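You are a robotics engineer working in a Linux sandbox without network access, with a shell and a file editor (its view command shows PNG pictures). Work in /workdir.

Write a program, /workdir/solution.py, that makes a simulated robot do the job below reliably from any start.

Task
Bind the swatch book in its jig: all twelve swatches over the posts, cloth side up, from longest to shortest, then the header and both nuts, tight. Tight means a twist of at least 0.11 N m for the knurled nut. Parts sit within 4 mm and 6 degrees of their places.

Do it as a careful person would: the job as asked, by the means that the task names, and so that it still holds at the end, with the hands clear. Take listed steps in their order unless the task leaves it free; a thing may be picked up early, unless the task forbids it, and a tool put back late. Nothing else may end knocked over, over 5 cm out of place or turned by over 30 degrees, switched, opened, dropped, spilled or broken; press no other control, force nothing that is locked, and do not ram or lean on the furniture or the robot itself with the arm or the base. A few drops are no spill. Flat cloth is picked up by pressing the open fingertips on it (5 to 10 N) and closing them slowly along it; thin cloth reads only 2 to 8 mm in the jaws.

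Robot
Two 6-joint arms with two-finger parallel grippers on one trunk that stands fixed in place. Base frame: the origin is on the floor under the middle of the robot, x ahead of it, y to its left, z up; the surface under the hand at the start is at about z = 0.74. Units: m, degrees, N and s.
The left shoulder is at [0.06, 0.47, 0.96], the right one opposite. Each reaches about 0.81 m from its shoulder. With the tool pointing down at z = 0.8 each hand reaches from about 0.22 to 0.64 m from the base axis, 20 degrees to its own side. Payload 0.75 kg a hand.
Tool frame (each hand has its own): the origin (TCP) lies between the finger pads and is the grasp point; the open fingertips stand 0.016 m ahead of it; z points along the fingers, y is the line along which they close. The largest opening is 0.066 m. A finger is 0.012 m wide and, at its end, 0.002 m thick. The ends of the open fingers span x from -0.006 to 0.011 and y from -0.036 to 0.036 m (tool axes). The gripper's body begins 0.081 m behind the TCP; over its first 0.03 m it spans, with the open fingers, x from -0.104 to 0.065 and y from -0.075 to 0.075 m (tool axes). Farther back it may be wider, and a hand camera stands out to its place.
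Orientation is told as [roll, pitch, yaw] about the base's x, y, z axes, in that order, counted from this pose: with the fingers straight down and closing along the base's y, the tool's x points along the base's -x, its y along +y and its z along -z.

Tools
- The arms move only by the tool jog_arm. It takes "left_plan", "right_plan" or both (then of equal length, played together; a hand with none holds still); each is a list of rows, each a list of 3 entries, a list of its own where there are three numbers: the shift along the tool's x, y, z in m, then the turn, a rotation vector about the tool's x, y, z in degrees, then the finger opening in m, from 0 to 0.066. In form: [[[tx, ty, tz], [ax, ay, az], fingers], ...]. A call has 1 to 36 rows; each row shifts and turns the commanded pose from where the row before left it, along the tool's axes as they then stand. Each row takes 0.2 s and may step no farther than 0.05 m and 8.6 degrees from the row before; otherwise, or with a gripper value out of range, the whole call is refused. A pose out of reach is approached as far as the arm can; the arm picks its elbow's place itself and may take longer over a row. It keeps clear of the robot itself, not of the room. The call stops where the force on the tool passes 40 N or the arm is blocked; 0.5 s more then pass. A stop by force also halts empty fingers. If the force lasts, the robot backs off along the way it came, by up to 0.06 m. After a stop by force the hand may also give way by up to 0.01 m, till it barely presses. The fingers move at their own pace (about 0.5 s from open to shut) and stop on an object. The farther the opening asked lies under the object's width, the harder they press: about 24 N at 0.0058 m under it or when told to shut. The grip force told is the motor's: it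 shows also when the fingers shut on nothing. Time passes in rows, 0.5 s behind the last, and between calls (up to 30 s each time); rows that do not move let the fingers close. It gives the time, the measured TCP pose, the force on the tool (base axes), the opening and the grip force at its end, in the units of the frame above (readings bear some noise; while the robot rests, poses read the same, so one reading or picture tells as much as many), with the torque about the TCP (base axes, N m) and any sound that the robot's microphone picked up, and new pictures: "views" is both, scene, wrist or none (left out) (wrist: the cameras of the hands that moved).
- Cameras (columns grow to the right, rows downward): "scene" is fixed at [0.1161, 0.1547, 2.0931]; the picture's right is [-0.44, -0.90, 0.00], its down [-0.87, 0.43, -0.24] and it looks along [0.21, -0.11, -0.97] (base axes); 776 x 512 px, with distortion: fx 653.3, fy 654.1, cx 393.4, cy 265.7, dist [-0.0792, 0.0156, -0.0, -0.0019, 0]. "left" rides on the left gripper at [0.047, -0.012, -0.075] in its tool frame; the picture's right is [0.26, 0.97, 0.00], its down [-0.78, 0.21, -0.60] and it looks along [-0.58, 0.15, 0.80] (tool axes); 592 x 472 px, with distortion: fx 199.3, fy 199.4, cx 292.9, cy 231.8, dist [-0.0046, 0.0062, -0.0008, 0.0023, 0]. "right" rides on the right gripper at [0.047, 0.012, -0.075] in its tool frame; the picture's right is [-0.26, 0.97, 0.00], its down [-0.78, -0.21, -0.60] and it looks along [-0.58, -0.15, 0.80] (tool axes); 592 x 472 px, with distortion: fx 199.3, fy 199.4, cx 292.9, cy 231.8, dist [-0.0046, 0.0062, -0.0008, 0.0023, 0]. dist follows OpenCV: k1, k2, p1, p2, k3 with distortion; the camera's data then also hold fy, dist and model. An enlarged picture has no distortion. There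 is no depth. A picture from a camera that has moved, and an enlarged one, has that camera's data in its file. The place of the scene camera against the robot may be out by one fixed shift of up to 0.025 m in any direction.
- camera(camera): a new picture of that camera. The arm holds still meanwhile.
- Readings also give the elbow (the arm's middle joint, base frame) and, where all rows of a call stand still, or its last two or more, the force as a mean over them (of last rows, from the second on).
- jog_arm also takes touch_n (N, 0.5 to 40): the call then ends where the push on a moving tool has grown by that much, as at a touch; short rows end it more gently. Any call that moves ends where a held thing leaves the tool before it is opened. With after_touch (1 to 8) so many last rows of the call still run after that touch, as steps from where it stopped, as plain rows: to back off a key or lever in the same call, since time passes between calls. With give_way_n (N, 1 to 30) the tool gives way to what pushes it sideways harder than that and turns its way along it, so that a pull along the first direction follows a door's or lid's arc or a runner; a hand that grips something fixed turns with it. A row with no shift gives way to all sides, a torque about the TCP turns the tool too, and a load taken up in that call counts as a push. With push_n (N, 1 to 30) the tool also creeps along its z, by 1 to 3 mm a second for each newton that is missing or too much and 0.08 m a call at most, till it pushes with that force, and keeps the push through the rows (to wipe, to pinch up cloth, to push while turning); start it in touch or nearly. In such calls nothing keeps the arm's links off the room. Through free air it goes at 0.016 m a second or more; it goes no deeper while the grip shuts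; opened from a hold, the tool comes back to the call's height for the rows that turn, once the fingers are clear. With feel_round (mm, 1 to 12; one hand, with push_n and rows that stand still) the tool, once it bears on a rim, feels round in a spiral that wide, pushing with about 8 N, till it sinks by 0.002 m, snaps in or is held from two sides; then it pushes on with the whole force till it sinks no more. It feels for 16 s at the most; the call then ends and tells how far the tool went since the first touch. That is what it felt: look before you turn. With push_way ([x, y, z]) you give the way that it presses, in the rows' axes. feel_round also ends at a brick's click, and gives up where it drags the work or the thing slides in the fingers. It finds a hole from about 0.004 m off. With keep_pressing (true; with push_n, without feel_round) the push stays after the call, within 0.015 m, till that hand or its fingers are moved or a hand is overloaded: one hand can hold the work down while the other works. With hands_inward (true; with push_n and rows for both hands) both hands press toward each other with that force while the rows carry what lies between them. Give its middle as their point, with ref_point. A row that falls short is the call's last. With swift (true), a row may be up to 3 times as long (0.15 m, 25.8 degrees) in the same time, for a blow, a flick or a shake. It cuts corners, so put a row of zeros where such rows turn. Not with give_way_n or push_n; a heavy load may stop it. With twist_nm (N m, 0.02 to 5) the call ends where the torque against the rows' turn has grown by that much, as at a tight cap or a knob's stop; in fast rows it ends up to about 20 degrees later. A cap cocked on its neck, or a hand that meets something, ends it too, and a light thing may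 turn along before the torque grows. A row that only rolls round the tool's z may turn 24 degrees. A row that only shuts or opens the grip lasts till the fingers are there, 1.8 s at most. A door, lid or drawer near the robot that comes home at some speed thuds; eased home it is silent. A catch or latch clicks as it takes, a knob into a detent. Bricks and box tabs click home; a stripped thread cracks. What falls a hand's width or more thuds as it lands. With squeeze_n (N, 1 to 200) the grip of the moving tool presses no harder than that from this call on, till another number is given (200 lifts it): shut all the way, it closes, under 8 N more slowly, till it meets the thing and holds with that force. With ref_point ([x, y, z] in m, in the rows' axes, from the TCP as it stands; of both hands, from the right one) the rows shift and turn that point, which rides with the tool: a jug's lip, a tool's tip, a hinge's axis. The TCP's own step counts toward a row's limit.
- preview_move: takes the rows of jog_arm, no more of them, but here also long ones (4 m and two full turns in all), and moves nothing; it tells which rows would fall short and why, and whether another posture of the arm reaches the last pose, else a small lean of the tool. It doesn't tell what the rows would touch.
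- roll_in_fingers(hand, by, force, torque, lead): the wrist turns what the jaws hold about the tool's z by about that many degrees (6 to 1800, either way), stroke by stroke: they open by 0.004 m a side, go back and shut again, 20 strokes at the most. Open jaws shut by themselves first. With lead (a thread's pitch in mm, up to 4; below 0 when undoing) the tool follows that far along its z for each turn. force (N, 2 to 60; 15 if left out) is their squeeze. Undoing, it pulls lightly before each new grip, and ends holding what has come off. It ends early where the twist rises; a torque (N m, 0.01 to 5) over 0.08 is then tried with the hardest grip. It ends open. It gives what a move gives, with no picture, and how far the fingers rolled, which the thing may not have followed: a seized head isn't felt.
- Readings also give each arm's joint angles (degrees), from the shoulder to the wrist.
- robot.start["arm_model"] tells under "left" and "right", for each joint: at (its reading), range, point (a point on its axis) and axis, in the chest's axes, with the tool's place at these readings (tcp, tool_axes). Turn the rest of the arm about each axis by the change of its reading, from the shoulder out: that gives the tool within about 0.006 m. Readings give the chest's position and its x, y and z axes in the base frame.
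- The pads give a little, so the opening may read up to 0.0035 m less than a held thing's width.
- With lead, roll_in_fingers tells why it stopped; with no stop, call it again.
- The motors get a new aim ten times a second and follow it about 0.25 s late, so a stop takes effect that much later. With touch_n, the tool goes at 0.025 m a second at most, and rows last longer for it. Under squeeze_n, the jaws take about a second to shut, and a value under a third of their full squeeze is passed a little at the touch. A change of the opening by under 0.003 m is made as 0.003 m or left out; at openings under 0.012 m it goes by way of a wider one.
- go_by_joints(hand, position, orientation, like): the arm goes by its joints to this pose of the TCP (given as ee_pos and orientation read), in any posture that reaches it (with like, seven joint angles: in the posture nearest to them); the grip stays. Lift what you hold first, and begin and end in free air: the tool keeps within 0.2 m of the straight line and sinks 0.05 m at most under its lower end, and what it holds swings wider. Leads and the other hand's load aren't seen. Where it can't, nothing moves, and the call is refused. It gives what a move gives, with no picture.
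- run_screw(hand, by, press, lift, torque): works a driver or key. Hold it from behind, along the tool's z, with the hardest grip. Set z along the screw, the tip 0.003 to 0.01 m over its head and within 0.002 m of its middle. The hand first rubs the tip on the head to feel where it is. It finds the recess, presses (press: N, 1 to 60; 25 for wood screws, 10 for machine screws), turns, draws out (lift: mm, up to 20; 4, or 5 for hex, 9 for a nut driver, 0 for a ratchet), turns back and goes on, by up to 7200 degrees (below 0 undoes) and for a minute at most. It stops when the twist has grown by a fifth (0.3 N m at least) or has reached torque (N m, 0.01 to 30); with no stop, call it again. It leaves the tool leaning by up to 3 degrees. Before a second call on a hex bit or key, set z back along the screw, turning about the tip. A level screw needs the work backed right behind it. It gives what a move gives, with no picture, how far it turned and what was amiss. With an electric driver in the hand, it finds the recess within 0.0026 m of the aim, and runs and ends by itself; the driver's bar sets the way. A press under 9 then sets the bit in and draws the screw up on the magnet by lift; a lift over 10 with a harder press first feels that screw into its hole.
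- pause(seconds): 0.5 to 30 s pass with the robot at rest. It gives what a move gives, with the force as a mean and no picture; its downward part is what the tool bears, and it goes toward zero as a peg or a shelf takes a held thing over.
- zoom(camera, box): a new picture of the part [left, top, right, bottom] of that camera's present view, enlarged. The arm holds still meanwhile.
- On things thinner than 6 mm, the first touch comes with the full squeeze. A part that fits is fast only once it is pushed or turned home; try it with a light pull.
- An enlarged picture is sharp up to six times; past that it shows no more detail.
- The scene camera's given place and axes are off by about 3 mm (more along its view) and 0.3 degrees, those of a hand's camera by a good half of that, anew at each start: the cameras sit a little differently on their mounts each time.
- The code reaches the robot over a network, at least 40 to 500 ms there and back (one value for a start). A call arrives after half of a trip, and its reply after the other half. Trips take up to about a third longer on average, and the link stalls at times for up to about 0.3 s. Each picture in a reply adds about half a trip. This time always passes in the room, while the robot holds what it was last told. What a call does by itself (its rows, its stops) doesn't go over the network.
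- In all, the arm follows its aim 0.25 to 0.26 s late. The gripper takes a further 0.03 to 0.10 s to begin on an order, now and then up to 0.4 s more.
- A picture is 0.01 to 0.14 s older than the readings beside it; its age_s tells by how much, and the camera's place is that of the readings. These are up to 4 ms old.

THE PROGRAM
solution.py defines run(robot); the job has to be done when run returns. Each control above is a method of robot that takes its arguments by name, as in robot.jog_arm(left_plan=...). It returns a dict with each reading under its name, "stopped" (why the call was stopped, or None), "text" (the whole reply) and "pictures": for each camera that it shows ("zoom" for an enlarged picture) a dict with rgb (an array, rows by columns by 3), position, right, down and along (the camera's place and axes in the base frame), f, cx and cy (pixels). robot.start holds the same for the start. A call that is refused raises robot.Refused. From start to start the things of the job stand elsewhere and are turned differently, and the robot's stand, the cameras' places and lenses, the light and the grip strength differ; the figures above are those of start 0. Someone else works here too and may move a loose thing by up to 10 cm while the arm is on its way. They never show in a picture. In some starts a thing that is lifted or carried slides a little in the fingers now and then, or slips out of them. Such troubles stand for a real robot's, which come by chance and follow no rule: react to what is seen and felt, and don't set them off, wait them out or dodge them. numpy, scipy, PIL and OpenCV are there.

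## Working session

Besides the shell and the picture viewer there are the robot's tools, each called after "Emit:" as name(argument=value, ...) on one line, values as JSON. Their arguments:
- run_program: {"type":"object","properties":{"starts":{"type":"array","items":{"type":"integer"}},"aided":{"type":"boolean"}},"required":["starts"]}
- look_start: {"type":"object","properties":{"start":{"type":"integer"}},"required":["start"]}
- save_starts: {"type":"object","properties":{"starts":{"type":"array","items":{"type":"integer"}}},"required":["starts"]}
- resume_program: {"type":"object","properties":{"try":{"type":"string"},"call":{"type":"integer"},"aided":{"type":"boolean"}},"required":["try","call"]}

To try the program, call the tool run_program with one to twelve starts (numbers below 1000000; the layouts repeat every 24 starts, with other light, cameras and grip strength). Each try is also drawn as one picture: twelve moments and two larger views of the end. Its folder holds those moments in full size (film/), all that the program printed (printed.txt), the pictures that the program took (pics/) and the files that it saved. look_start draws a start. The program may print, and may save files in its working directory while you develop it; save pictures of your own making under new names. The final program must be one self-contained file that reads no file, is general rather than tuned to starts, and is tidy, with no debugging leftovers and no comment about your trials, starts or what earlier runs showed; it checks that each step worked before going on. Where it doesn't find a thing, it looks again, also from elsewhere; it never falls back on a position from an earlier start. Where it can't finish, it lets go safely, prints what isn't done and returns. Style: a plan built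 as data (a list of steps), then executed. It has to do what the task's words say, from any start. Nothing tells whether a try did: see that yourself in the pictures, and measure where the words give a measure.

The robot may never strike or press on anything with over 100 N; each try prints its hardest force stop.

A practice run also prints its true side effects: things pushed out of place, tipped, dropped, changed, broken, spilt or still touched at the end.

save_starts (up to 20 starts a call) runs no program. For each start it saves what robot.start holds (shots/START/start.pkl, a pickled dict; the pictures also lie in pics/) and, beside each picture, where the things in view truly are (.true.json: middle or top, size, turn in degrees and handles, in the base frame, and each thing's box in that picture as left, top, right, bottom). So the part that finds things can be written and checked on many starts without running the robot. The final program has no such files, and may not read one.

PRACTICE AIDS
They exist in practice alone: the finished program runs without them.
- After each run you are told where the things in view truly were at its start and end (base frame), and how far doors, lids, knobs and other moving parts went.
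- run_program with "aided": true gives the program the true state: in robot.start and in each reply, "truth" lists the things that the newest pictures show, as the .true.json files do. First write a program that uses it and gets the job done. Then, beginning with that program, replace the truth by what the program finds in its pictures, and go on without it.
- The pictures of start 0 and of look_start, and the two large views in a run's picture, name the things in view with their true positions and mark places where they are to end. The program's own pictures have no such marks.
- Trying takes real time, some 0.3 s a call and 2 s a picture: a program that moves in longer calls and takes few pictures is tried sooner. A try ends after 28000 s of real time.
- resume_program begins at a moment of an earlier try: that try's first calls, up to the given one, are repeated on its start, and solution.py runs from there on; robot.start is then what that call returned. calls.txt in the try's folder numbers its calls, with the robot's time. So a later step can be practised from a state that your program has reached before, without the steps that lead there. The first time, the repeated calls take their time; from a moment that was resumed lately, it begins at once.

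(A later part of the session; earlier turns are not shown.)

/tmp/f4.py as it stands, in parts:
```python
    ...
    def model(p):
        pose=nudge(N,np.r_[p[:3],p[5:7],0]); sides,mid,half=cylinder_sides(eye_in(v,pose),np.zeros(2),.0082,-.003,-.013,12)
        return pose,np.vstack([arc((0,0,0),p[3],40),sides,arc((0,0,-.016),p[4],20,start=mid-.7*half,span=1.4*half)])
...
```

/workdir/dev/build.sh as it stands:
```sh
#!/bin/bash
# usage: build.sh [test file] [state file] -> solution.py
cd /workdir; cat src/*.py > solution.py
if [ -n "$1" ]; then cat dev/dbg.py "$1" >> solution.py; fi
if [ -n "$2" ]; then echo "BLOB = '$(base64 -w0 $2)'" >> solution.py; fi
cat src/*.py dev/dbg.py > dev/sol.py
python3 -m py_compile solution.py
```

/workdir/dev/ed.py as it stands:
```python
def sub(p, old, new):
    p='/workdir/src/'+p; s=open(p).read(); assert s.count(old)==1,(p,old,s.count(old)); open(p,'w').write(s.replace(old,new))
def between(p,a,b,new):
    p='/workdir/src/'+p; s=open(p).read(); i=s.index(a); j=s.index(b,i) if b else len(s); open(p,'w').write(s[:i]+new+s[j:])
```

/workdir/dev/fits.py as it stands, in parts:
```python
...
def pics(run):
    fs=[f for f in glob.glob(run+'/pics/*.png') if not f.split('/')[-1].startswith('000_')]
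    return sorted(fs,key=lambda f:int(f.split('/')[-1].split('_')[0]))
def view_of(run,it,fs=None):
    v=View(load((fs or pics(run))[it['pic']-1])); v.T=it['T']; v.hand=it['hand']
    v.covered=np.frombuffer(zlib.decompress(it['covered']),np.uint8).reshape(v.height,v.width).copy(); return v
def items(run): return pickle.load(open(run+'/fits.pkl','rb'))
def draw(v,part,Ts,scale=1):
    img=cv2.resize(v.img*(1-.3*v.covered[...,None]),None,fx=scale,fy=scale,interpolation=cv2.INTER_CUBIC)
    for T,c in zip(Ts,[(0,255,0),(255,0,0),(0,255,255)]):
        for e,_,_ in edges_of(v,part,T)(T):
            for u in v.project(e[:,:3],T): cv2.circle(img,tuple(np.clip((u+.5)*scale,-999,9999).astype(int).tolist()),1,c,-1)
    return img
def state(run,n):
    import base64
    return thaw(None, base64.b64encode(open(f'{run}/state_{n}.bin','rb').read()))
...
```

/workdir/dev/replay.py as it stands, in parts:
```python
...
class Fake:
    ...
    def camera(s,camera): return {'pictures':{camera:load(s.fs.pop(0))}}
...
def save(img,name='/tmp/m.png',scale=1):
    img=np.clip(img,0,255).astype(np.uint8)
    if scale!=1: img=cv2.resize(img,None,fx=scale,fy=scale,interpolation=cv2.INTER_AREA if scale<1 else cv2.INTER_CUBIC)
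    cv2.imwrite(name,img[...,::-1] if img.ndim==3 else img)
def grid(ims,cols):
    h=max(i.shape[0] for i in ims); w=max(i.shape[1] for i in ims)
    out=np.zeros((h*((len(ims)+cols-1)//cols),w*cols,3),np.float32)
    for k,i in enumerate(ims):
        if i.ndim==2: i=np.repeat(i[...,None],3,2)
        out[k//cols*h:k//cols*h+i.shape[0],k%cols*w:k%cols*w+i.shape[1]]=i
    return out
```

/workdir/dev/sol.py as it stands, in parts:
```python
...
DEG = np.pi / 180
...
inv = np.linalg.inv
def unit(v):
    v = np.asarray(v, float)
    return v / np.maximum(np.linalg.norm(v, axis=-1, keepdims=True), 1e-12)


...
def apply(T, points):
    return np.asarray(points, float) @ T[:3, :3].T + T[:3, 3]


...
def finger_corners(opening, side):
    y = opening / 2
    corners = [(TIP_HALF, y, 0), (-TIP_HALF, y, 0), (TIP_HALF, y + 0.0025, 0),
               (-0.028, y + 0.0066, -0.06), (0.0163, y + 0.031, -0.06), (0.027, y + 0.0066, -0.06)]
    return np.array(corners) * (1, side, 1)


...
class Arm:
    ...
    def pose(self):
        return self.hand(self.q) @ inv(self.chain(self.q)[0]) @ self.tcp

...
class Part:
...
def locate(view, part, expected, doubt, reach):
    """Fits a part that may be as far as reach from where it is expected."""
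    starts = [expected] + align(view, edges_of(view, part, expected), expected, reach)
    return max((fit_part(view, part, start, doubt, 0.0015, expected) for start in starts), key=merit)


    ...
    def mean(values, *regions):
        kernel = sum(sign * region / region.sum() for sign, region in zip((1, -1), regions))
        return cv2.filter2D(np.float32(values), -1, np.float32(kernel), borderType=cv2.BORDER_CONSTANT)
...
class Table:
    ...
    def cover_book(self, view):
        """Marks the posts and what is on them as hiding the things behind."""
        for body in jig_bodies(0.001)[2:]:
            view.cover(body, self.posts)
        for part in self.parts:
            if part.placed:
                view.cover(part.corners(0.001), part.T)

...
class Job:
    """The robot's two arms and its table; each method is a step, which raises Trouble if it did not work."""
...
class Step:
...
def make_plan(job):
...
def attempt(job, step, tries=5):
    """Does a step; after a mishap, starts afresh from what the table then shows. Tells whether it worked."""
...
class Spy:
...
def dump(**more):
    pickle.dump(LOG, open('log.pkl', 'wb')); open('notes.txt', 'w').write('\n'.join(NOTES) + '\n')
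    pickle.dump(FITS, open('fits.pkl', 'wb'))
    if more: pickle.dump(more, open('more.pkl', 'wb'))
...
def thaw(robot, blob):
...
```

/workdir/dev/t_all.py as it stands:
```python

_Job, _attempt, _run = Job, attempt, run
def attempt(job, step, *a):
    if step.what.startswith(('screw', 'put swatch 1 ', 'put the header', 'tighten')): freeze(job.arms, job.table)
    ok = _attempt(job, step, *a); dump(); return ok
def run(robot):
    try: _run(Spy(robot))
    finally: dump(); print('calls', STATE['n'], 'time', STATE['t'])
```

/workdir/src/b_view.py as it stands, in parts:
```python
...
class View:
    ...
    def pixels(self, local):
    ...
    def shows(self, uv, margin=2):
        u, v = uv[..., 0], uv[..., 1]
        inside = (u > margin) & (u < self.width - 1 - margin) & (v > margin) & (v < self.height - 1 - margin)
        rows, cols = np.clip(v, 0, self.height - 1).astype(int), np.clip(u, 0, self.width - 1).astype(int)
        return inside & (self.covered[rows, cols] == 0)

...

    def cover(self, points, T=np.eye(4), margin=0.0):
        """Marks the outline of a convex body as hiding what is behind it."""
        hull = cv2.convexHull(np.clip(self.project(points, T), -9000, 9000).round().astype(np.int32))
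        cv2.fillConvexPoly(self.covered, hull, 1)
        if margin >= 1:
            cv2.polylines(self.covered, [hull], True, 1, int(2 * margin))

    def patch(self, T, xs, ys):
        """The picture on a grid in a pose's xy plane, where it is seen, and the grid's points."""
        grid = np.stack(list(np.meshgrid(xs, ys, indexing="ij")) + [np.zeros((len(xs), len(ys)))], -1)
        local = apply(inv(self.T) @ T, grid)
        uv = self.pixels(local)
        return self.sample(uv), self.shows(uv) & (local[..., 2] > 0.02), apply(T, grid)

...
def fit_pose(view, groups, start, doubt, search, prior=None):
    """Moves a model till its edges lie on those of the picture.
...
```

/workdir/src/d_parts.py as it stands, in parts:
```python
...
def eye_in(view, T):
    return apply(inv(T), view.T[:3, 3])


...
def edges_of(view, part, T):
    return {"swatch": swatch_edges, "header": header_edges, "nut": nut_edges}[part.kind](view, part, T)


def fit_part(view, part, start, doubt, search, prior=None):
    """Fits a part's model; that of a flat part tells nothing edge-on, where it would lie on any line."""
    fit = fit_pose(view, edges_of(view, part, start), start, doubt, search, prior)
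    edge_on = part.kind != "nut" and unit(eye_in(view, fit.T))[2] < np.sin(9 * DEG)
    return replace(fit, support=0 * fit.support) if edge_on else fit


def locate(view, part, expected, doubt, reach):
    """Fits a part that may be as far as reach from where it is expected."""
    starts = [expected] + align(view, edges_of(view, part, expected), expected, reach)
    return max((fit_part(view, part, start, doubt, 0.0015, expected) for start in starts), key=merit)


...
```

```bash
cd /workdir && awk '$1>=582 && $1<=700' runs/036_start117/notes.txt | grep -v "    fit\|settle" | cut -c1-200 | head -70; cat runs/036_start117/printed.txt
```

```text
582 t901   stack swatch 12 [-1.  -0.8 -1.2] [-0.  -1.4 -0.6] [1. 1. 1. 1. 1.] [0.62 0.91 1.   1.   1.  ]
582 t901 ==== STEP put the header over the posts 0
582 t901 == LEG the header left cost 2.0 lean 20 [284.7  19.7 750. ] yaw -95.7 tilt [ 0. -0.] 
584 t907   refit the header [ 0.5 -0.3 -0.7] [-0.1  0.  -0.1]
586 t909   refit the header [0.  0.4 0.3] [-0.3 -0.1 -0.1]
587 t910   down 2.5 [-1.1  0.1  2.6] {}
588 t912   grip 56.9 32.8 [-0.9 -2.2  2.6]
590 t913   inspect [0.7 0.2 1.1] [ 0.5 -0.6  0.4] at [283.9  16.3 783.7] yaw -95.9 tilt [-0.6  1. ] depth 9.3
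593 t919   inspect [-0.  0. -0.] [-0.2  0.1 -0.1] at [477.6  67.3 831.9] yaw -0.4 tilt [ 0.5 -0.1] depth 9.2
593 t919    post score 1.44 fall 53
593 t919    post score 1.27 fall 63
593 t919   posts [-0.1 -1.2 -0.7]
595 t922   inspect [-0. -0. -0.] [0.  0.1 0. ] at [518.3  67.9 846.9] yaw 0.2 tilt [ 0.4 -0.5] depth 9.2
598 t926    lowered [ 1.1 -0.4  2.1]
599 t926   inspect [ 0. -0. -0.] [ 0.  -0.1  0. ] at [519.4  65.  836.5] yaw 0.0 tilt [ 0.2 -0.1] depth 9.2
599 t926   DEPTH the header left 0 8.0 5.8 [ 1. -1.]
600 t928    lowered [ 1.4 -0.6  6.3]
601 t928   inspect [-0.  0.  0.] [-0.1  0.  -0. ] at [519.8  64.9 832. ] yaw -0.1 tilt [-0.3 -0. ] depth 9.2
601 t928   DEPTH the header left 0 17.0 10.3 [ 1.3 -1.1]
602 t934    lowered [ 2.1 -0.9  6.1]
603 t934   inspect [ 0. -0.  0.] [-0.  -0.1  0. ] at [520.3  64.9 832.2] yaw -0.5 tilt [-0.5  0.1] depth 9.2
603 t934   DEPTH the header left 1.3 17.0 10.1 [ 1.8 -1.1]
604 t940    lowered [ 0.   0.2 -1.7]
605 t940   inspect [-0.1 -0.   0.2] [ 0.1 -0.1 -0. ] at [518.   65.8 824.2] yaw -0.5 tilt [-0.  -0.3] depth 9.3
605 t940   DEPTH the header left 2.0 17.0 18.0 [-0.4 -0.2]
608 t943   stack the header [-0.7  1.8 -1.5] [-0.   0.1  0.8] [1. 1. 1. 1.] [0.75 0.91 1.   1.  ]
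608 t943 ==== STEP screw the left nut down 0
608 t943 == LEG the left nut left cost 3.7 lean 33 [573.7  92.7 756. ] yaw 0.0 tilt [0. 0.] 
610 t949   refit the left nut False
612 t952   refit the left nut False
614 t954   refit the left nut False
614 t954 !!!! Trouble('the left nut is not where it was')
624 t962   moved the left nut True [573.8  92.8 756. ] yaw 0.0 tilt [0. 0.]
624 t962 ==== STEP screw the left nut down 1
638 t993 !!!! Trouble('no hand can bring the left nut to the posts')
648 t1004   moved the left nut True [573.7  92.8 756. ] yaw 0.0 tilt [0. 0.]
648 t1004 ==== STEP screw the left nut down 2
648 t1004 == LEG the left nut left cost 3.7 lean 33 [573.7  92.8 756. ] yaw 0.0 tilt [0. 0.] 
650 t1016   refit the left nut False
652 t1018   refit the left nut False
654 t1020   refit the left nut False
654 t1020 !!!! Trouble('the left nut is not where it was')
664 t1028   moved the left nut True [573.8  92.8 756. ] yaw 0.0 tilt [0. 0.]
664 t1028 ==== STEP screw the left nut down 3
678 t1059 !!!! Trouble('no hand can bring the left nut to the posts')
688 t1070   moved the left nut True [573.7  92.8 756. ] yaw 0.0 tilt [0. 0.]
688 t1070 ==== STEP screw the left nut down 4
688 t1070 == LEG the left nut left cost 3.7 lean 33 [573.7  92.8 756. ] yaw 0.0 tilt [0. 0.] 
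690 t1081   refit the left nut False
692 t1084   refit the left nut False
694 t1086   refit the left nut False
694 t1086 !!!! Trouble('the left nut is not where it was')
Trouble with the step 'clear the ground round the jig': stopped in row 6 (left hand): the force on the tool passed its limit at 40 N (the readings are from after the stop); the commanded pose is now the measured one
Trouble with the step 'screw the left nut down': the left nut is not where it was
Trouble with the step 'screw the left nut down': no hand can bring the left nut to the posts
Trouble with the step 'screw the left nut down': the left nut is not where it was
Trouble with the step 'screw the left nut down': no hand can bring the left nut to the posts
Trouble with the step 'screw the left nut down': the left nut is not where it was
Trouble with the step 'tighten the left nut': no hand can bring the left nut to the posts
Trouble with the step 'tighten the left nut': the left nut is not where it was
Trouble with the step 'tighten the left nut': no hand can bring the left nut to the posts
Trouble with the step 'tighten the left nut': the left nut is not where it was
Trouble with the step 'tighten the left nut': no hand can bring the left nut to the posts
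Trouble with the step 'retighten the left nut': the left nut is not where it was
Trouble with the step 'retighten the left nut': no hand can bring the left nut to the posts
Trouble with the step 'retighten the left nut': the left nut is not where it was
Trouble with the step 'retighten the left nut': the left nut is not where it was
Trouble with the step 'retighten the left nut': the left nut is not where it was
Not done: screw the left nut down; tighten the left nut; retighten the left nut
calls 1127 time 1795.1
```

```bash
cd /workdir && cat > dev/t_resume.py <<'EOF'

FIRST = 'screw the left nut down'
def run(robot):
    robot = Spy(robot); arms, table = thaw(robot, BLOB)
    job = Job.__new__(Job); job.arms, job.table, job.upset, job.stack_seen = arms, table, False, True
    job.working = min(arms, key=lambda a: np.linalg.norm(a.pose[:2, 3] - table.posts[:2, 3]))
    plan = make_plan(job); plan = plan[[s.what for s in plan].index(FIRST):]
    try:
        for step in plan[:2]:
            ok = attempt(job, step); dump()
            if not ok: print('FAILED', step.what); break
        job.upset = False; attempt(job, Step('clear', job.withdraw)); robot.camera(camera='scene')
    finally: dump(); print('calls', STATE['n'], 'time', STATE['t'])
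EOF
dev/build.sh dev/t_resume.py runs/036_start117/state_608.bin && echo ok
```

```text
ok
```

Emit:
resume_program(try="036_start117", call=608, aided=true)

```text
start 117: the program ran to its end; ended at 1355 s after 234 calls; force stops 2, the hardest at 40 N; side effects: none; picture: runs/037_start117/film.png
truly, at the start (base frame, m): black swatch middle [0.367, -0.049, 0.756], turned -95.0 degrees; brown swatch middle [0.374, 0.401, 0.756], turned -88.0 degrees; red swatch middle [0.36, -0.136, 0.756], turned -95.0 degrees; orange swatch middle [0.377, 0.313, 0.756], turned -88.0 degrees; yellow swatch middle [0.352, -0.224, 0.756], turned -95.0 degrees; green swatch middle [0.379, 0.225, 0.756], turned -88.0 degrees; teal swatch middle [0.534, -0.151, 0.756], turned -95.0 degrees; blue swatch middle [0.552, 0.318, 0.756], turned -88.0 degrees; purple swatch middle [0.541, -0.063, 0.756], turned -95.0 degrees; pink swatch middle [0.527, -0.239, 0.756], turned -95.0 degrees; beige swatch middle [0.549, 0.406, 0.756], turned -88.0 degrees; white swatch middle [0.554, 0.23, 0.756], turned -88.0 degrees; book header middle [0.294, 0.031, 0.745], turned 174.0 degrees; knurled nut middle [0.577, 0.1, 0.748], turned 164.0 degrees; knurled nut middle [0.664, -0.144, 0.748], turned -20.0 degrees; ribbed board middle [0.447, -0.144, 0.747], turned -95.0 degrees
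truly, at the end (base frame, m): black swatch middle [0.454, 0.07, 0.757], turned -91.0 degrees; brown swatch middle [0.459, 0.071, 0.762], turned -91.0 degrees; red swatch middle [0.464, 0.07, 0.767], turned -91.0 degrees; orange swatch middle [0.47, 0.069, 0.772], turned -91.0 degrees; yellow swatch middle [0.474, 0.069, 0.777], turned -91.0 degrees; green swatch middle [0.479, 0.071, 0.782], turned -91.0 degrees; teal swatch middle [0.484, 0.071, 0.787], turned -91.0 degrees; blue swatch middle [0.489, 0.07, 0.792], turned -91.0 degrees; purple swatch middle [0.494, 0.07, 0.797], turned -91.0 degrees; pink swatch middle [0.499, 0.07, 0.802], turned -91.0 degrees; beige swatch middle [0.504, 0.07, 0.807], turned -91.0 degrees; white swatch middle [0.509, 0.07, 0.812], turned -92.0 degrees; book header middle [0.519, 0.07, 0.819], turned -91.0 degrees; knurled nut middle [0.528, 0.089, 0.832], turned -158.0 degrees; knurled nut middle [0.664, -0.144, 0.748], turned -20.0 degrees
calls 234 time 1354.7
```

```bash
cd /workdir && cat runs/037_start117/printed.txt | cut -c1-300; grep -v "    fit\|settle" runs/037_start117/notes.txt | cut -c1-220 | head -90
```

```text
calls 234 time 1354.7
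0 t0 ==== STEP screw the left nut down 0
0 t0 == LEG the left nut left cost 3.7 lean 33 [573.7  92.7 756. ] yaw 0.0 tilt [0. 0.] 
2 t949   refit the left nut [ 8.7 -0.2 -7.7] [-125.9   -2.9 -126. ]
2 t949   end -0.17 [17. 26. 36.] [57. 58. 62.] True
2 t949 == LEG the left nut left cost 10.8 lean 90 [582.5  92.5 748.3] yaw -177.4 tilt [57.2  2.6] STOP [620.  246.9 748. ] yaw -60.0 tilt [-28.6  49.6]
4 t953   refit the left nut [ 0.2 -0.5  0. ] [-1.  -0.8 -0. ]
4 t953   end -0.12 [48. 64. 78.] [62. 73. 80.] False
6 t955   refit the left nut [-0.  -0.2  0.2] [1.3 0.5 0. ]
6 t955   end -0.11 [32. 43. 63.] [35. 70. 72.] False
7 t956   down 0.0 [0.8 0.2 0.6] {}
8 t958   grip 15.5 20.3 [-0.   0.1 -0.5]
10 t959   inspect [-0.6 -1.5  0.7] [-0.8 -0.2  8. ] at [582.9  94.7 774.8] yaw -178.1 tilt [57.3  1.9] depth 8.7
12 t966   inspect [-1.4  0.1 -0.8] [ 1.3  0.9 -0. ] at [621.3 241.2 773.3] yaw -59.0 tilt [-29.5  49.1] depth 8.0
19 t975   refit the left nut [ 0.7 -2.5 -0.7] [-2.  -0.3 -0. ]
19 t975   end -0.13 [110. 118. 127.] [ 65.  83. 117.] False
19 t975 == LEG the left nut left cost 0.1 lean 52 [618.2 245.  748.7] yaw -62.0 tilt [-26.9  50.6] STOP [624. 220. 756.] yaw -150.0 tilt [0. 0.]
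21 t981   refit the left nut [-1.5  2.2  1.2] [ 0.7 -0.1  0. ]
21 t981   end 0.15 [71. 71. 72.] [70. 71. 72.] False
23 t983   refit the left nut [-0.1  0.2  0. ] [-0.2 -0.1 -0. ]
23 t983   end 0.18 [75. 77. 78.] [75. 76. 79.] False
24 t984   down 0.0 [-1.8 -0.1 -1.1] {}
25 t986   grip 15.8 23.6 [-1.5 -0.4 -1.6]
27 t987   inspect [ 0.2 -0.2 -1. ] [-0.5 -0.4  0. ] at [616.6 245.8 776.3] yaw -62.8 tilt [-26.2  50.9] depth 8.5
29 t994   inspect [ 0.   0.1 -0. ] [-0.  -0.1 -0. ] at [623.5 219.2 776.1] yaw -149.8 tilt [0.  0.4] depth 8.5
35 t1001   refit the left nut False
37 t1004   refit the left nut False
39 t1006   refit the left nut [-6.5 -4.7 -9.6] [ 23.6 -90.9  22.3]
39 t1006   end -0.61 [116. 144. 146.] [123. 126. 142.] False
39 t1006 == LEG the left nut left cost 5.9 lean 38 [619.  213.6 746.9] yaw 59.1 tilt [-29.4 -49.2] STOP [616. 220. 756.] yaw -180.0 tilt [0. 0.]
41 t1009   refit the left nut False
43 t1012   refit the left nut False
45 t1014   refit the left nut [ -0.6   1.  -16.2] [-171.4    0.     2.3]
45 t1014   end -0.58 [152. 158. 159.] [131. 135. 155.] False
45 t1014 == LEG the left nut left cost 0.0 lean 90 [620.4 213.2 746.4] yaw 67.7 tilt [-21.7 -53. ] STOP [617.1 216.  748. ] yaw 30.0 tilt [-49.6 -28.6]
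47 t1018   refit the left nut [ 8.4  0.1 -7.6] [-0.3 90.   0.3]
47 t1018 == LEG the left nut left cost 0.0 lean 24 [623.2 220.2 754.8] yaw 67.7 tilt [0. 0.] 
49 t1023   refit the left nut [ 0.2 -0.3  0.2] [-0.4 -0.   0. ]
51 t1025   refit the left nut [ 0.1  0.3 -0. ] [-0.2 -0.   0. ]
52 t1027   down 3.5 [-0.5  0.2  0.8] {}
53 t1028   grip 15.8 26.2 [-0.3  0.1 -0.3]
55 t1029   inspect [ 0.7  0.2 -0.7] [ 0.3 -0.2  0. ] at [623.6 220.3 784.2] yaw -23.8 tilt [ 0.1 -0.3] depth 11.2
58 t1034   inspect [ 0.  -0.  -0.1] [ 0.2  0.1 -0. ] at [518.5  85.9 865. ] yaw 5.3 tilt [-0.1 -0. ] depth 11.1
58 t1034   tip [ 0.7 -0.3  0. ] [1. 1. 1.] [1.   1.   0.88]
63 t1039   inspect [-0.   0.   0.1] [-0.1 -0.1  0. ] at [518.1  86.3 848.1] yaw 5.2 tilt [-0.4  0. ] depth 11.2
63 t1039   SUNK 0 [0.1 1.3 0.2]
65 t1045   inspect [ 0.1 -0.1 -0. ] [ 0.4  0.3 -0. ] at [519.1  86.8 845.6] yaw 4.8 tilt [-0.1 -0.2] depth 11.2
65 t1045   SUNK 1.3 [-0.9  0.8  2.7]
66 t1050   TURN 90 of 90 0.110 free [ 0.4  1.3 -0.3] 15.5
69 t1055   NUT [1.  0.9 6.4] to go 5.8  ([0.527, 0.091, 0.838], 133.0, 0)
72 t1062   TURN 120 of 120 0.060 free [-0.7  1.  -1.8] 15.5
75 t1067   NUT [1.1 0.6 6.1] to go 5.4  ([0.527, 0.091, 0.838], 12.0, 0)
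77 t1074   TURN 120 of 120 0.060 free [-0.4 -0.3  0.8] 15.5
80 t1080   NUT [0.7 0.6 5.9] to go 5.1  ([0.527, 0.091, 0.837], -102.0, 0)
82 t1087   TURN 120 of 120 0.060 free [ 0.3  0.3 -0.5] 15.8
85 t1092   NUT [0.6 0.1 5.5] to go 4.7  ([0.528, 0.09, 0.837], 138.0, 0)
88 t1099   TURN 120 of 120 0.060 free [-1.2 -0.3 -0. ] 15.8
91 t1104   NUT [ 0.6 -0.2  5.3] to go 4.4  ([0.527, 0.091, 0.837], 15.0, 0)
93 t1112   TURN 121 of 120 0.060 free [-0.4  0.4 -1.8] 15.5
96 t1117   NUT [ 0.6 -0.3  4.9] to go 4.1  ([0.527, 0.091, 0.836], -103.0, 0)
99 t1125   TURN 120 of 120 0.060 free [-0.7 -0.7 -0.1] 15.8
102 t1130   NUT [0.8 0.1 4.3] to go 3.7  ([0.527, 0.091, 0.836], 137.0, 0)
104 t1138   TURN 120 of 120 0.060 free [ 0.5  0.  -0.1] 15.5
107 t1143   NUT [ 0.6 -0.2  4.3] to go 3.4  ([0.528, 0.09, 0.836], 15.0, 0)
111 t1152   TURN 120 of 120 0.060 free [-1.1 -0.3 -0.1] 15.5
114 t1158   NUT [ 0.4 -0.2  4. ] to go 3.1  ([0.528, 0.09, 0.835], -103.0, 0)
116 t1163   TURN 121 of 120 0.060 free [-1.  -0.5 -0.8] 15.8
119 t1169   NUT [0.5 0.1 3.5] to go 2.7  ([0.527, 0.09, 0.835], 137.0, 0)
121 t1175   TURN 121 of 120 0.060 free [-0.5 -0.3  0.7] 15.5
124 t1180   NUT [ 0.7 -0.   3.1] to go 2.4  ([0.527, 0.091, 0.835], 14.0, 0)
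126 t1188   TURN 120 of 120 0.060 free [ 0.  -0.2 -0.6] 15.5
129 t1193   NUT [ 0.6 -0.2  2. ] to go 2.1  ([0.528, 0.091, 0.834], -102.0, 0)
131 t1199   TURN 121 of 120 0.060 free [-0.5  1.3 -1.4] 15.8
134 t1204   NUT [ 0.6 -0.   1.6] to go 1.7  ([0.528, 0.09, 0.834], 138.0, 0)
138 t1213   TURN 120 of 120 0.060 free [ 0.4  1.8 -0.3] 15.5
141 t1218   NUT [ 0.8 -0.5  1.3] to go 1.4  ([0.529, 0.09, 0.834], 15.0, 0)
145 t1227   TURN 120 of 120 0.060 free [-0.7 -0.5 -1.9] 15.5
148 t1232   NUT [ 0.6 -0.   1. ] to go 1.1  ([0.528, 0.09, 0.833], -103.0, 0)
150 t1240   TURN 121 of 120 0.060 free [-0.5  0.5 -1.8] 15.8
153 t1245   NUT [0.6 0.3 0.6] to go 0.7  ([0.528, 0.091, 0.833], 137.0, 0)
155 t1252   TURN 120 of 120 0.060 free [-0.4  0.3 -1. ] 15.5
158 t1256   NUT [ 0.7 -0.5  0.2] to go 0.4  ([0.529, 0.09, 0.833], 14.0, 0)
160 t1260   TURN 41 of 40 0.060 free [ 0.5 -0.6  0.6] 15.5
163 t1263   NUT [ 0.6 -0.5  0. ] to go 0.3  ([0.529, 0.09, 0.833], -26.0, 0)
165 t1268   TURN 40 of 40 0.060 free [ 0.2 -1.   2. ] 15.5
168 t1271   NUT [ 0.8 -0.5 -0.4] to go 0.2  ([0.529, 0.09, 0.833], -62.0, 0)
170 t1274   TURN 40 of 40 0.060 free [-0.5 -0.1 -0.6] 15.5
173 t1278   NUT [ 0.6 -1.2 -0.2] to go 0.1  ([0.528, 0.09, 0.832], -99.0, 0)
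175 t1282   TURN 40 of 40 0.060 free [-0.  -0.8  1.2] 15.5
178 t1285   NUT [ 0.8 -0.9 -0.3] to go -0.1  ([0.528, 0.09, 0.832], -132.0, 0)
180 t1288   TURN 8 of 40 0.060 STIFF [-0.6  0.9 -0.6] 15.5
```

View /workdir/runs/037_start117/film.png

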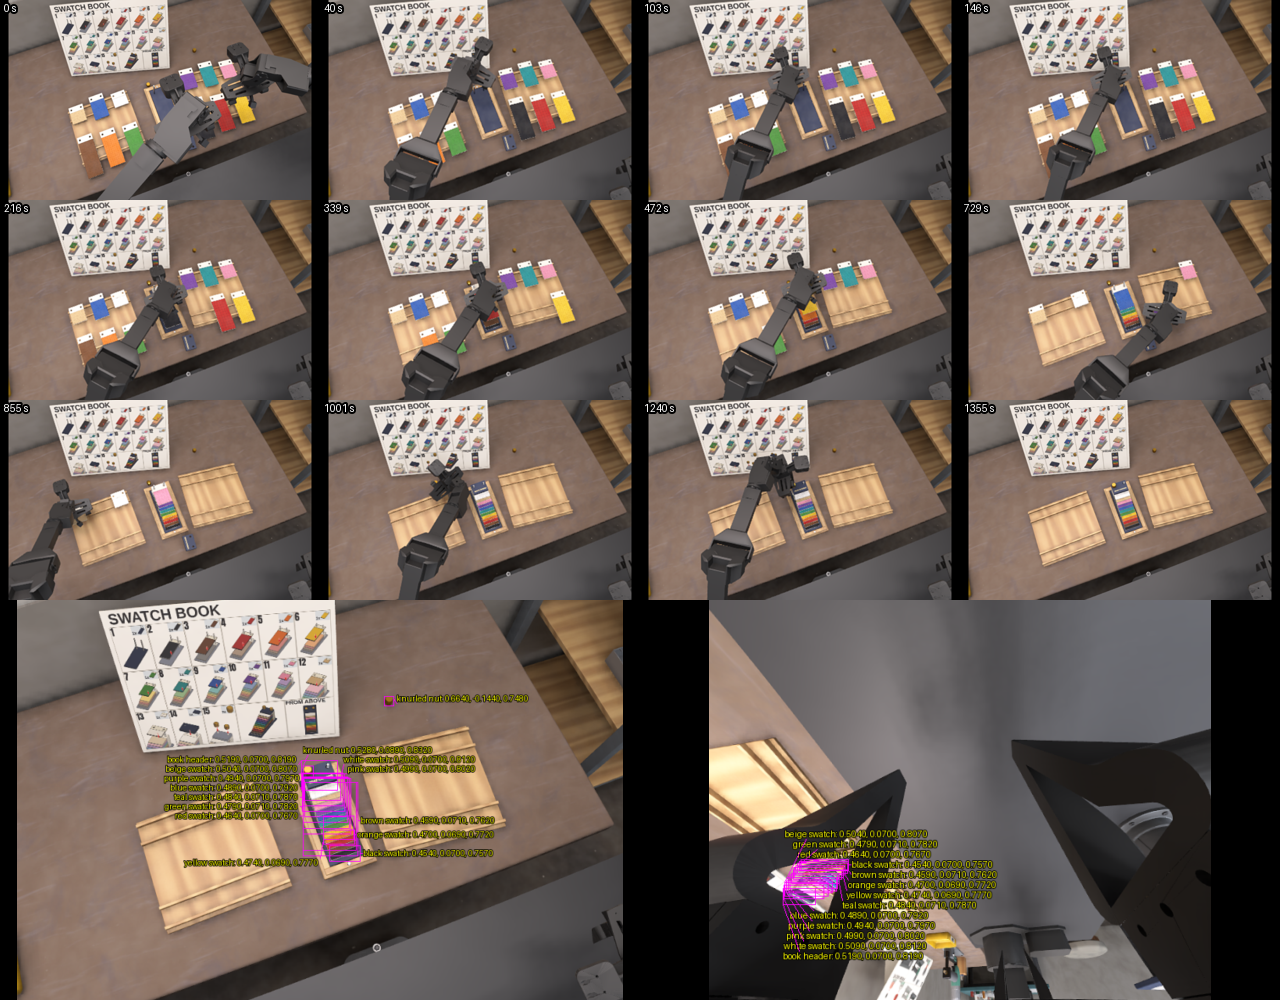

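```bash
cd /workdir && awk '$1>=29 && $1<=47' runs/037_start117/notes.txt | grep "    fit" | awk '{print $1, $7}' | awk '{a[$1]=a[$1]" "$2} END{for(k in a) print k, a[k]}' | sort -n; cat dev/show.py | head -40; python3 dev/show.py 037_117:35 037_117:37 037_117:39 037_117:41 037_117:45 037_117:47
```

```text
29  1.00
35  0.00 0.00 0.00 0.00 0.00 0.00 0.00 0.00 0.00 0.00 0.00 0.00 0.00 0.00 0.00 0.00 0.00
37  0.00 0.00 0.00 0.00 0.00 0.00 0.00 0.00 0.00 0.00 0.00 0.00 0.00 0.00 0.00 0.00 0.00
39  0.36 0.36 0.36 0.36 0.36 0.52 0.36 1.00
41  0.00 0.00 0.00 0.00 0.00 0.00 0.00 0.00 0.00 0.00 0.00 0.00 0.00 0.00 0.00 0.00 0.00
43  0.00 0.00 0.00 0.00 0.00 0.00 0.00 0.00 0.00 0.00 0.00 0.00 0.00 0.00 0.00 0.00 0.00
45  0.40 1.00
47  0.50 0.62 0.49 0.51 0.32 0.58 0.56 0.40 0.62 0.79 0.77 0.76 1.00
"""show.py run:call[:kind[:k]] ... -> /tmp/m.png with the k-th locate() of these calls, run anew (green expected, red result)"""
import sys; sys.path.insert(0,'/workdir/dev')
from fits import *
out=[]
for a in sys.argv[1:]:
    a=a.split(':'); run=glob.glob('runs/'+a[0].replace('_','_start'))[0]; fs=pics(run)
    L=[it for it in items(run) if it['name']=='locate' and it['n']==int(a[1]) and (len(a)<3 or it['part'][0]==a[2])]
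    it=L[int(a[3]) if len(a)>3 else 0]
    v=view_of(run,it,fs); part=Part(*it['part']); f=locate(v,part,*it['a'],**it['k'])
    print(':'.join(a),dshow(gap(it['a'][0],f.T)),f.seen,f.support)
    im=draw(v,part,[it['a'][0],f.T]); cv2.putText(im,':'.join(a),(5,20),0,.6,(255,255,0),2); out.append(im)
save(grid(out,3 if len(out)>4 else 2),scale=.85 if len(out)>4 else 1)
037_117:35 [ 0. -0.  0.] [-0.  0.  0.] [0. 0.] [0. 0.]
037_117:37 [0. 0. 0.] [ 0. -0.  0.] [0. 0.] [0. 0.]
037_117:39 [0. 0. 0.] [-0.  0. -0.] [0. 0.] [0. 0.]
037_117:41 [-0. -0.  0.] [0. 0. 0.] [0. 0.] [0. 0.]
037_117:45 [0. 0. 0.] [-0. -0.  0.] [0. 0.] [0. 0.]
037_117:47 [ 0. -0.  0.] [ 0. -0.  0.] [0. 0.] [0. 0.]
```

View /tmp/m.png

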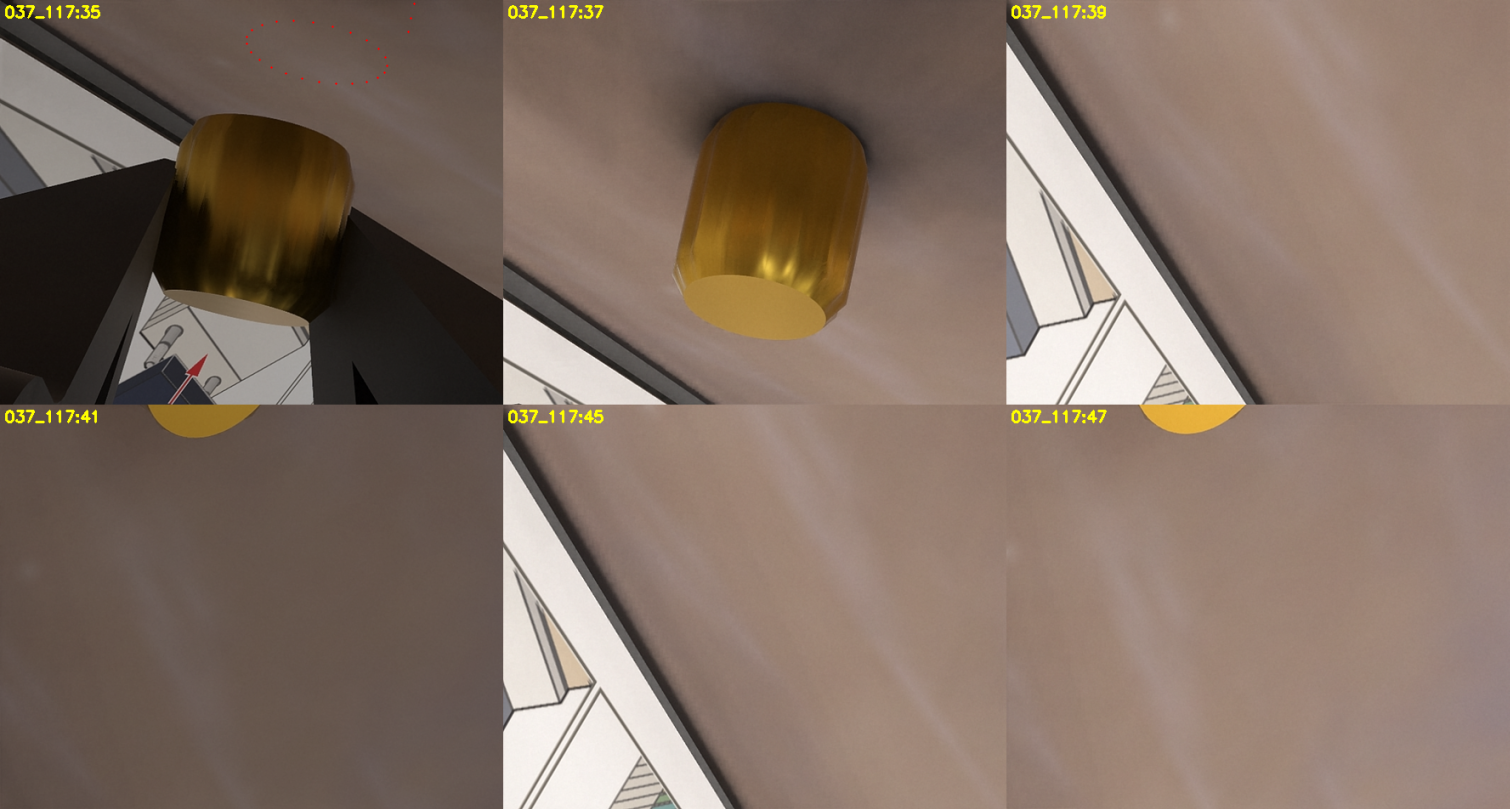

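```bash
cd /workdir && cat dev/fits.py && python3 - <<'EOF'
import sys; sys.path.insert(0,'dev')
from fits import *
run='runs/037_start117'
for it in items(run):
    if it['name']=='locate' and it['n'] in (35,37,39,41,43,45,47):
        import zlib
        c=np.frombuffer(zlib.decompress(it['covered']),np.uint8)
        print(it['n'], it['pic'], c.mean().round(2), end='; ')
EOF
ls runs/037_start117/pics | head -5
```

```text
import sys; sys.path.insert(0,'/workdir/dev')
from replay import *
import zlib, sol
def pics(run):
    fs=[f for f in glob.glob(run+'/pics/*.png') if not f.split('/')[-1].startswith('000_')]
    return sorted(fs,key=lambda f:int(f.split('/')[-1].split('_')[0]))
def view_of(run,it,fs=None):
    v=View(load((fs or pics(run))[it['pic']-1])); v.T=it['T']; v.hand=it['hand']
    v.covered=np.frombuffer(zlib.decompress(it['covered']),np.uint8).reshape(v.height,v.width).copy(); return v
def items(run): return pickle.load(open(run+'/fits.pkl','rb'))
def draw(v,part,Ts,scale=1):
    img=cv2.resize(v.img*(1-.3*v.covered[...,None]),None,fx=scale,fy=scale,interpolation=cv2.INTER_CUBIC)
    for T,c in zip(Ts,[(0,255,0),(255,0,0),(0,255,255)]):
        for e,_,_ in edges_of(v,part,T)(T):
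            for u in v.project(e[:,:3],T): cv2.circle(img,tuple(np.clip((u+.5)*scale,-999,9999).astype(int).tolist()),1,c,-1)
    return img
def state(run,n):
    import base64
    return thaw(None, base64.b64encode(open(f'{run}/state_{n}.bin','rb').read()))
def heightpic(tb,v,part=None,box=(.2,.72,-.2,.35),scale=1):
    xs,ys=np.arange(box[0],box[1],CELL),np.arange(box[2],box[3],CELL)
    im=v.patch(shift(z=TABLE),xs,ys)[0]; pts=v.patch(shift(z=TABLE),xs,ys)[2]
    h=np.clip((tb.heights(part)[cells(pts)]-TABLE)/.025,0,1)
    im2=im*.6; im2[...,2]+=h*150
    return np.hstack([im[::-1,::-1],im2[::-1,::-1]])
def surveys(run): return [int(f.split('/')[-1].split('_')[0]) for f in pics(run) if 'scene' in f]
35 11 1.0; 35 11 1.0; 35 11 1.0; 35 11 1.0; 35 11 1.0; 35 11 1.0; 35 11 1.0; 35 11 1.0; 35 11 1.0; 35 11 1.0; 35 11 1.0; 35 11 1.0; 35 11 1.0; 35 11 1.0; 35 11 1.0; 35 11 1.0; 35 11 1.0; 37 12 0.0; 37 12 0.0; 37 12 0.0; 37 12 0.0; 37 12 0.0; 37 12 0.0; 37 12 0.0; 37 12 0.0; 37 12 0.0; 37 12 0.0; 37 12 0.0; 37 12 0.0; 37 12 0.0; 37 12 0.0; 37 12 0.0; 37 12 0.0; 37 12 0.0; 39 13 0.0; 39 13 0.0; 39 13 0.0; 39 13 0.0; 39 13 0.0; 39 13 0.0; 39 13 0.0; 39 13 0.0; 41 14 1.0; 41 14 1.0; 41 14 1.0; 41 14 1.0; 41 14 1.0; 41 14 1.0; 41 14 1.0; 41 14 1.0; 41 14 1.0; 41 14 1.0; 41 14 1.0; 41 14 1.0; 41 14 1.0; 41 14 1.0; 41 14 1.0; 41 14 1.0; 41 14 1.0; 43 15 0.0; 43 15 0.0; 43 15 0.0; 43 15 0.0; 43 15 0.0; 43 15 0.0; 43 15 0.0; 43 15 0.0; 43 15 0.0; 43 15 0.0; 43 15 0.0; 43 15 0.0; 43 15 0.0; 43 15 0.0; 43 15 0.0; 43 15 0.0; 43 15 0.0; 45 16 0.0; 45 16 0.0; 47 17 0.0; 47 17 0.0; 47 17 0.0; 47 17 0.0; 47 17 0.0; 47 17 0.0; 47 17 0.0; 47 17 0.0; 47 17 0.0; 47 17 0.0; 47 17 0.0; 47 17 0.0; 47 17 0.0; 661_zoom.json
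661_zoom.png
664_zoom.json
664_zoom.png
666_zoom.json
```

```bash
cd /workdir && python3 - <<'EOF'
import sys; sys.path.insert(0,'dev')
from fits import *
run='runs/037_start117'; fs=pics(run)[1:]; out=[]
for n in (35,37,39,41,45,47):
    L=[it for it in items(run) if it['name']=='locate' and it['n']==n]
    it=L[-1]; v=view_of(run,it,fs); v.covered[:]=0; part=Part(*it['part'])
    f=locate(v,part,*it['a'],**it['k']); print(n,f.seen,f.support)
    im=draw(v,part,[L[0]['a'][0],f.T]); cv2.putText(im,str(n),(5,20),0,.6,(255,255,0),2); out.append(im)
save(grid(out,3),scale=.85)
EOF
```

```text
35 [1. 1.] [0.83 0.64]
37 [0. 0.] [0. 0.]
39 [0.96 0.  ] [1. 0.]
41 [1. 1.] [0.25 0.43]
45 [0.83 0.  ] [1. 0.]
47 [1. 1.] [1. 1.]
```

View /tmp/m.png

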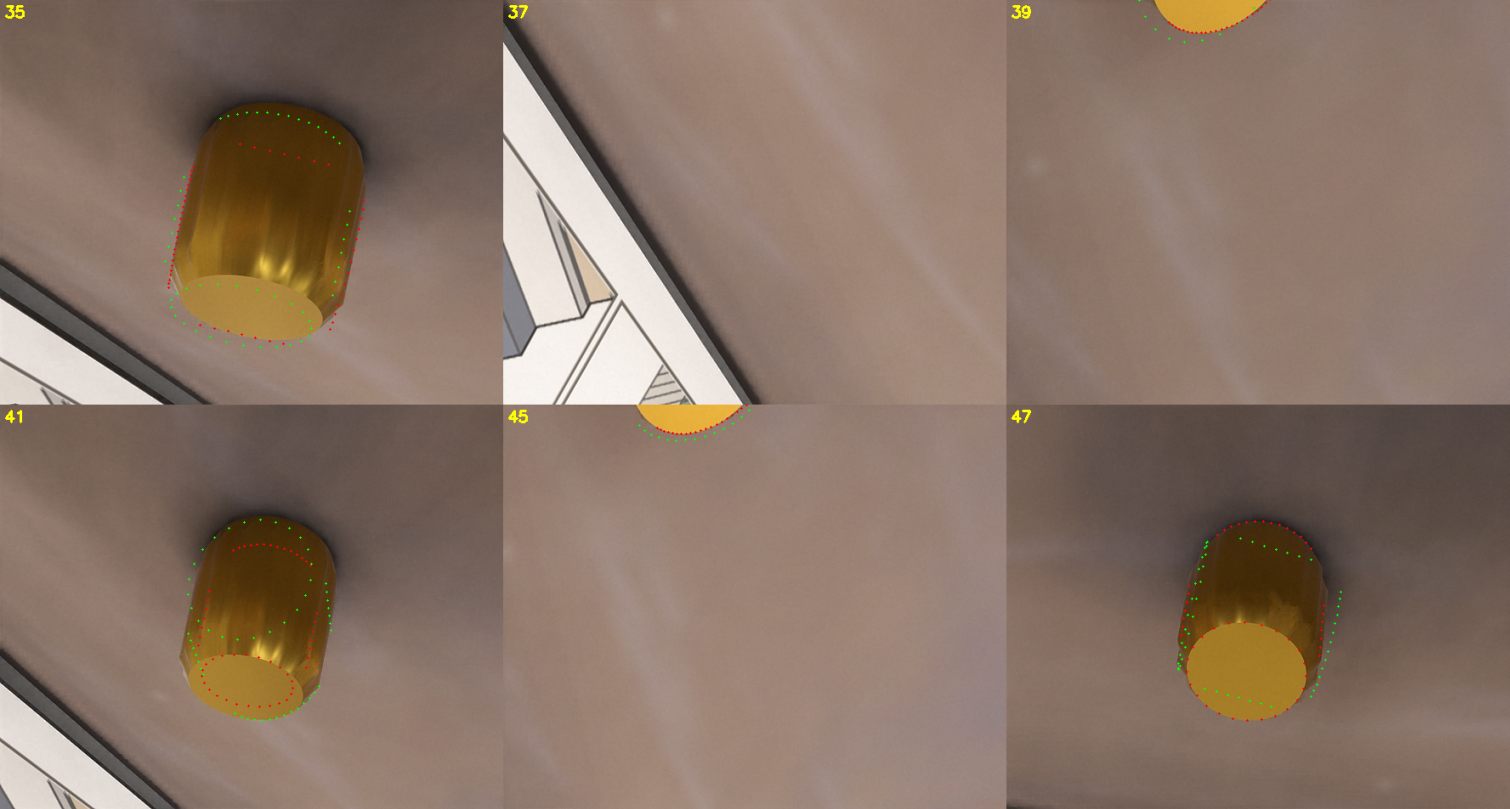

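```bash
cd /workdir && python3 - <<'EOF'
import re,glob
import numpy as np
S=[]
for f in glob.glob('runs/03[3-6]_start*/notes.txt'):
    for l in open(f):
        m=re.match(r'(\d+) t\d+\s+fit the \w+ nut (\S+) \[.*?\] \[.*?\] \[(.*?)\] \[(.*?)\]',l)
        if m and float(m[2])>0.7: S.append([float(m[2])]+[float(x) for x in m[3].split()]+[float(x) for x in m[4].split()]+[f,m[1]])
A=np.array([s[:5] for s in S]); print(len(A)); print(np.percentile(A,[0,0.1,1,5,50],axis=0))
for s in sorted(S,key=lambda s:s[1]+s[2])[:12]: print(s)
EOF
```

```text
859
[[0.71    0.58    0.5     0.47    0.31   ]
 [0.71    0.61432 0.5     0.47    0.31   ]
 [0.72    0.79    0.5     0.6874  0.38   ]
 [0.75    0.88    0.5     0.88    0.567  ]
 [0.96    1.      1.      0.96    0.96   ]]
[1.0, 0.79, 0.5, 1.0, 1.0, 'runs/036_start119/notes.txt', '599']
[0.97, 0.79, 0.5, 0.95, 1.0, 'runs/036_start119/notes.txt', '602']
[1.0, 0.79, 0.5, 1.0, 1.0, 'runs/036_start119/notes.txt', '606']
[0.9, 0.79, 0.5, 0.84, 1.0, 'runs/036_start121/notes.txt', '669']
[1.0, 0.79, 0.5, 1.0, 1.0, 'runs/036_start121/notes.txt', '672']
[0.97, 0.79, 0.5, 0.95, 1.0, 'runs/036_start121/notes.txt', '676']
[1.0, 0.79, 0.5, 1.0, 1.0, 'runs/036_start116/notes.txt', '436']
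[1.0, 0.83, 0.5, 1.0, 1.0, 'runs/036_start120/notes.txt', '550']
[0.95, 0.83, 0.5, 1.0, 0.86, 'runs/036_start120/notes.txt', '561']
[1.0, 0.83, 0.5, 1.0, 1.0, 'runs/036_start121/notes.txt', '521']
[1.0, 0.83, 0.5, 1.0, 1.0, 'runs/033_start112/notes.txt', '63']
[0.94, 0.83, 0.5, 0.9, 1.0, 'runs/033_start103/notes.txt', '63']
```

```bash
cd /workdir && cp -r src /tmp/src_bak9 && PYTHONPATH=dev python3 - <<'EOF'
from ed import *
between('d_parts.py','def fit_part(','def locate(','''def fit_part(view, part, start, doubt, search, prior=None):
    """Fits a part's model. That tells nothing for a flat part seen edge-on, or for a nut of which only a rim shows."""
    fit = fit_pose(view, edges_of(view, part, start), start, doubt, search, prior)
    telling = fit.seen[1] > 0.25 if part.kind == "nut" else unit(eye_in(view, fit.T))[2] > np.sin(9 * DEG)
    return replace(fit, support=fit.support * telling)


''')
between('b_view.py','    def cover(self','    def patch(','''    def cover(self, points, T=np.eye(4), margin=0.0):
        """Marks the outline of a convex body, as far as it lies before the camera, as hiding what is behind it."""
        local, near = apply(inv(self.T) @ T, points), 0.01
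        front, back = local[local[:, 2] > near, None], local[local[:, 2] <= near]
        cuts = front + (back - front) * (near - front[..., 2:]) / (back[:, 2:] - front[..., 2:])
        if len(front):
            hull = cv2.convexHull(np.clip(self.pixels(np.vstack([front[:, 0], *cuts])), -30000, 30000).round().astype(np.int32))
            cv2.fillConvexPoly(self.covered, hull, 1)
            if margin >= 1:
                cv2.polylines(self.covered, [hull], True, 1, int(2 * margin))

''')
EOF
sed -n '/def fit_part/,/^def best_pose/p' src/d_parts.py; sed -n '/def cover/,/def colour/p' src/b_view.py; dev/build.sh dev/t_all.py; python3 - <<'EOF'
import sys; sys.path.insert(0,'/workdir/dev')
from fits import *
run='runs/037_start117'; fs=pics(run)[1:]; out=[]
arms,tb=state('runs/036_start117',608)
for n in (2,4,35,41,47,49):
    it=[it for it in items(run) if it['name']=='locate' and it['n']==n][0]
    v=view_of(run,it,fs); old=v.covered.copy(); v.covered[:]=0; tb.cover_book(v); print(n,old.mean(),v.covered.mean())
    # whole lens
    L=arms[0].lens; L.T=v.T; L.covered[:]=0; tb.cover_book(L); print('  lens',L.covered.mean())
# the finger masks, as before
run='runs/036_start117'; fs=pics(run)
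for it in items(run)[::150]:
    if it['hand'] is None: continue
    v=view_of(run,it,fs); old=v.covered.copy(); v.covered[:]=0
    print(it['n'], old.mean().round(3), apply(inv(v.T)@v.hand, np.vstack([finger_corners(.066,1),finger_corners(.066,-1),finger_corners(.016,1),finger_corners(.016,-1)]))[:,2].min().round(4), end=' | ')
EOF
```

```text
def fit_part(view, part, start, doubt, search, prior=None):
    """Fits a part's model. That tells nothing for a flat part seen edge-on, or for a nut of which only a rim shows."""
    fit = fit_pose(view, edges_of(view, part, start), start, doubt, search, prior)
    telling = fit.seen[1] > 0.25 if part.kind == "nut" else unit(eye_in(view, fit.T))[2] > np.sin(9 * DEG)
    return replace(fit, support=fit.support * telling)


def locate(view, part, expected, doubt, reach):
    """Fits a part that may be as far as reach from where it is expected."""
    starts = [expected] + align(view, edges_of(view, part, expected), expected, reach)
    return max((fit_part(view, part, start, doubt, 0.0015, expected) for start in starts), key=merit)


def best_pose(view, part, guesses, reach):
    def cover(self, points, T=np.eye(4), margin=0.0):
        """Marks the outline of a convex body, as far as it lies before the camera, as hiding what is behind it."""
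        local, near = apply(inv(self.T) @ T, points), 0.01
        front, back = local[local[:, 2] > near, None], local[local[:, 2] <= near]
        cuts = front + (back - front) * (near - front[..., 2:]) / (back[:, 2:] - front[..., 2:])
        if len(front):
            hull = cv2.convexHull(np.clip(self.pixels(np.vstack([front[:, 0], *cuts])), -30000, 30000).round().astype(np.int32))
            cv2.fillConvexPoly(self.covered, hull, 1)
            if margin >= 1:
                cv2.polylines(self.covered, [hull], True, 1, int(2 * margin))

    def patch(self, T, xs, ys):
        """The picture on a grid in a pose's xy plane, where it is seen, and the grid's points."""
        grid = np.stack(list(np.meshgrid(xs, ys, indexing="ij")) + [np.zeros((len(xs), len(ys)))], -1)
        local = apply(inv(self.T) @ T, grid)
        uv = self.pixels(local)
        return self.sample(uv), self.shows(uv) & (local[..., 2] > 0.02), apply(T, grid)

    def colour(self, T, xs, ys):
2 0.0 0.0
  lens 0.14422526339899222
4 0.0 0.0
  lens 0.13430127691250573
35 1.0 0.0
  lens 0.0
41 1.0 0.0
  lens 0.0
47 0.0 0.0
  lens 0.0
49 0.0 0.0
  lens 0.0
56 0.366 0.0302 | 340 0.2 0.0302 | 666 0.178 0.0302 | 984 0.0 0.0302 | 
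```

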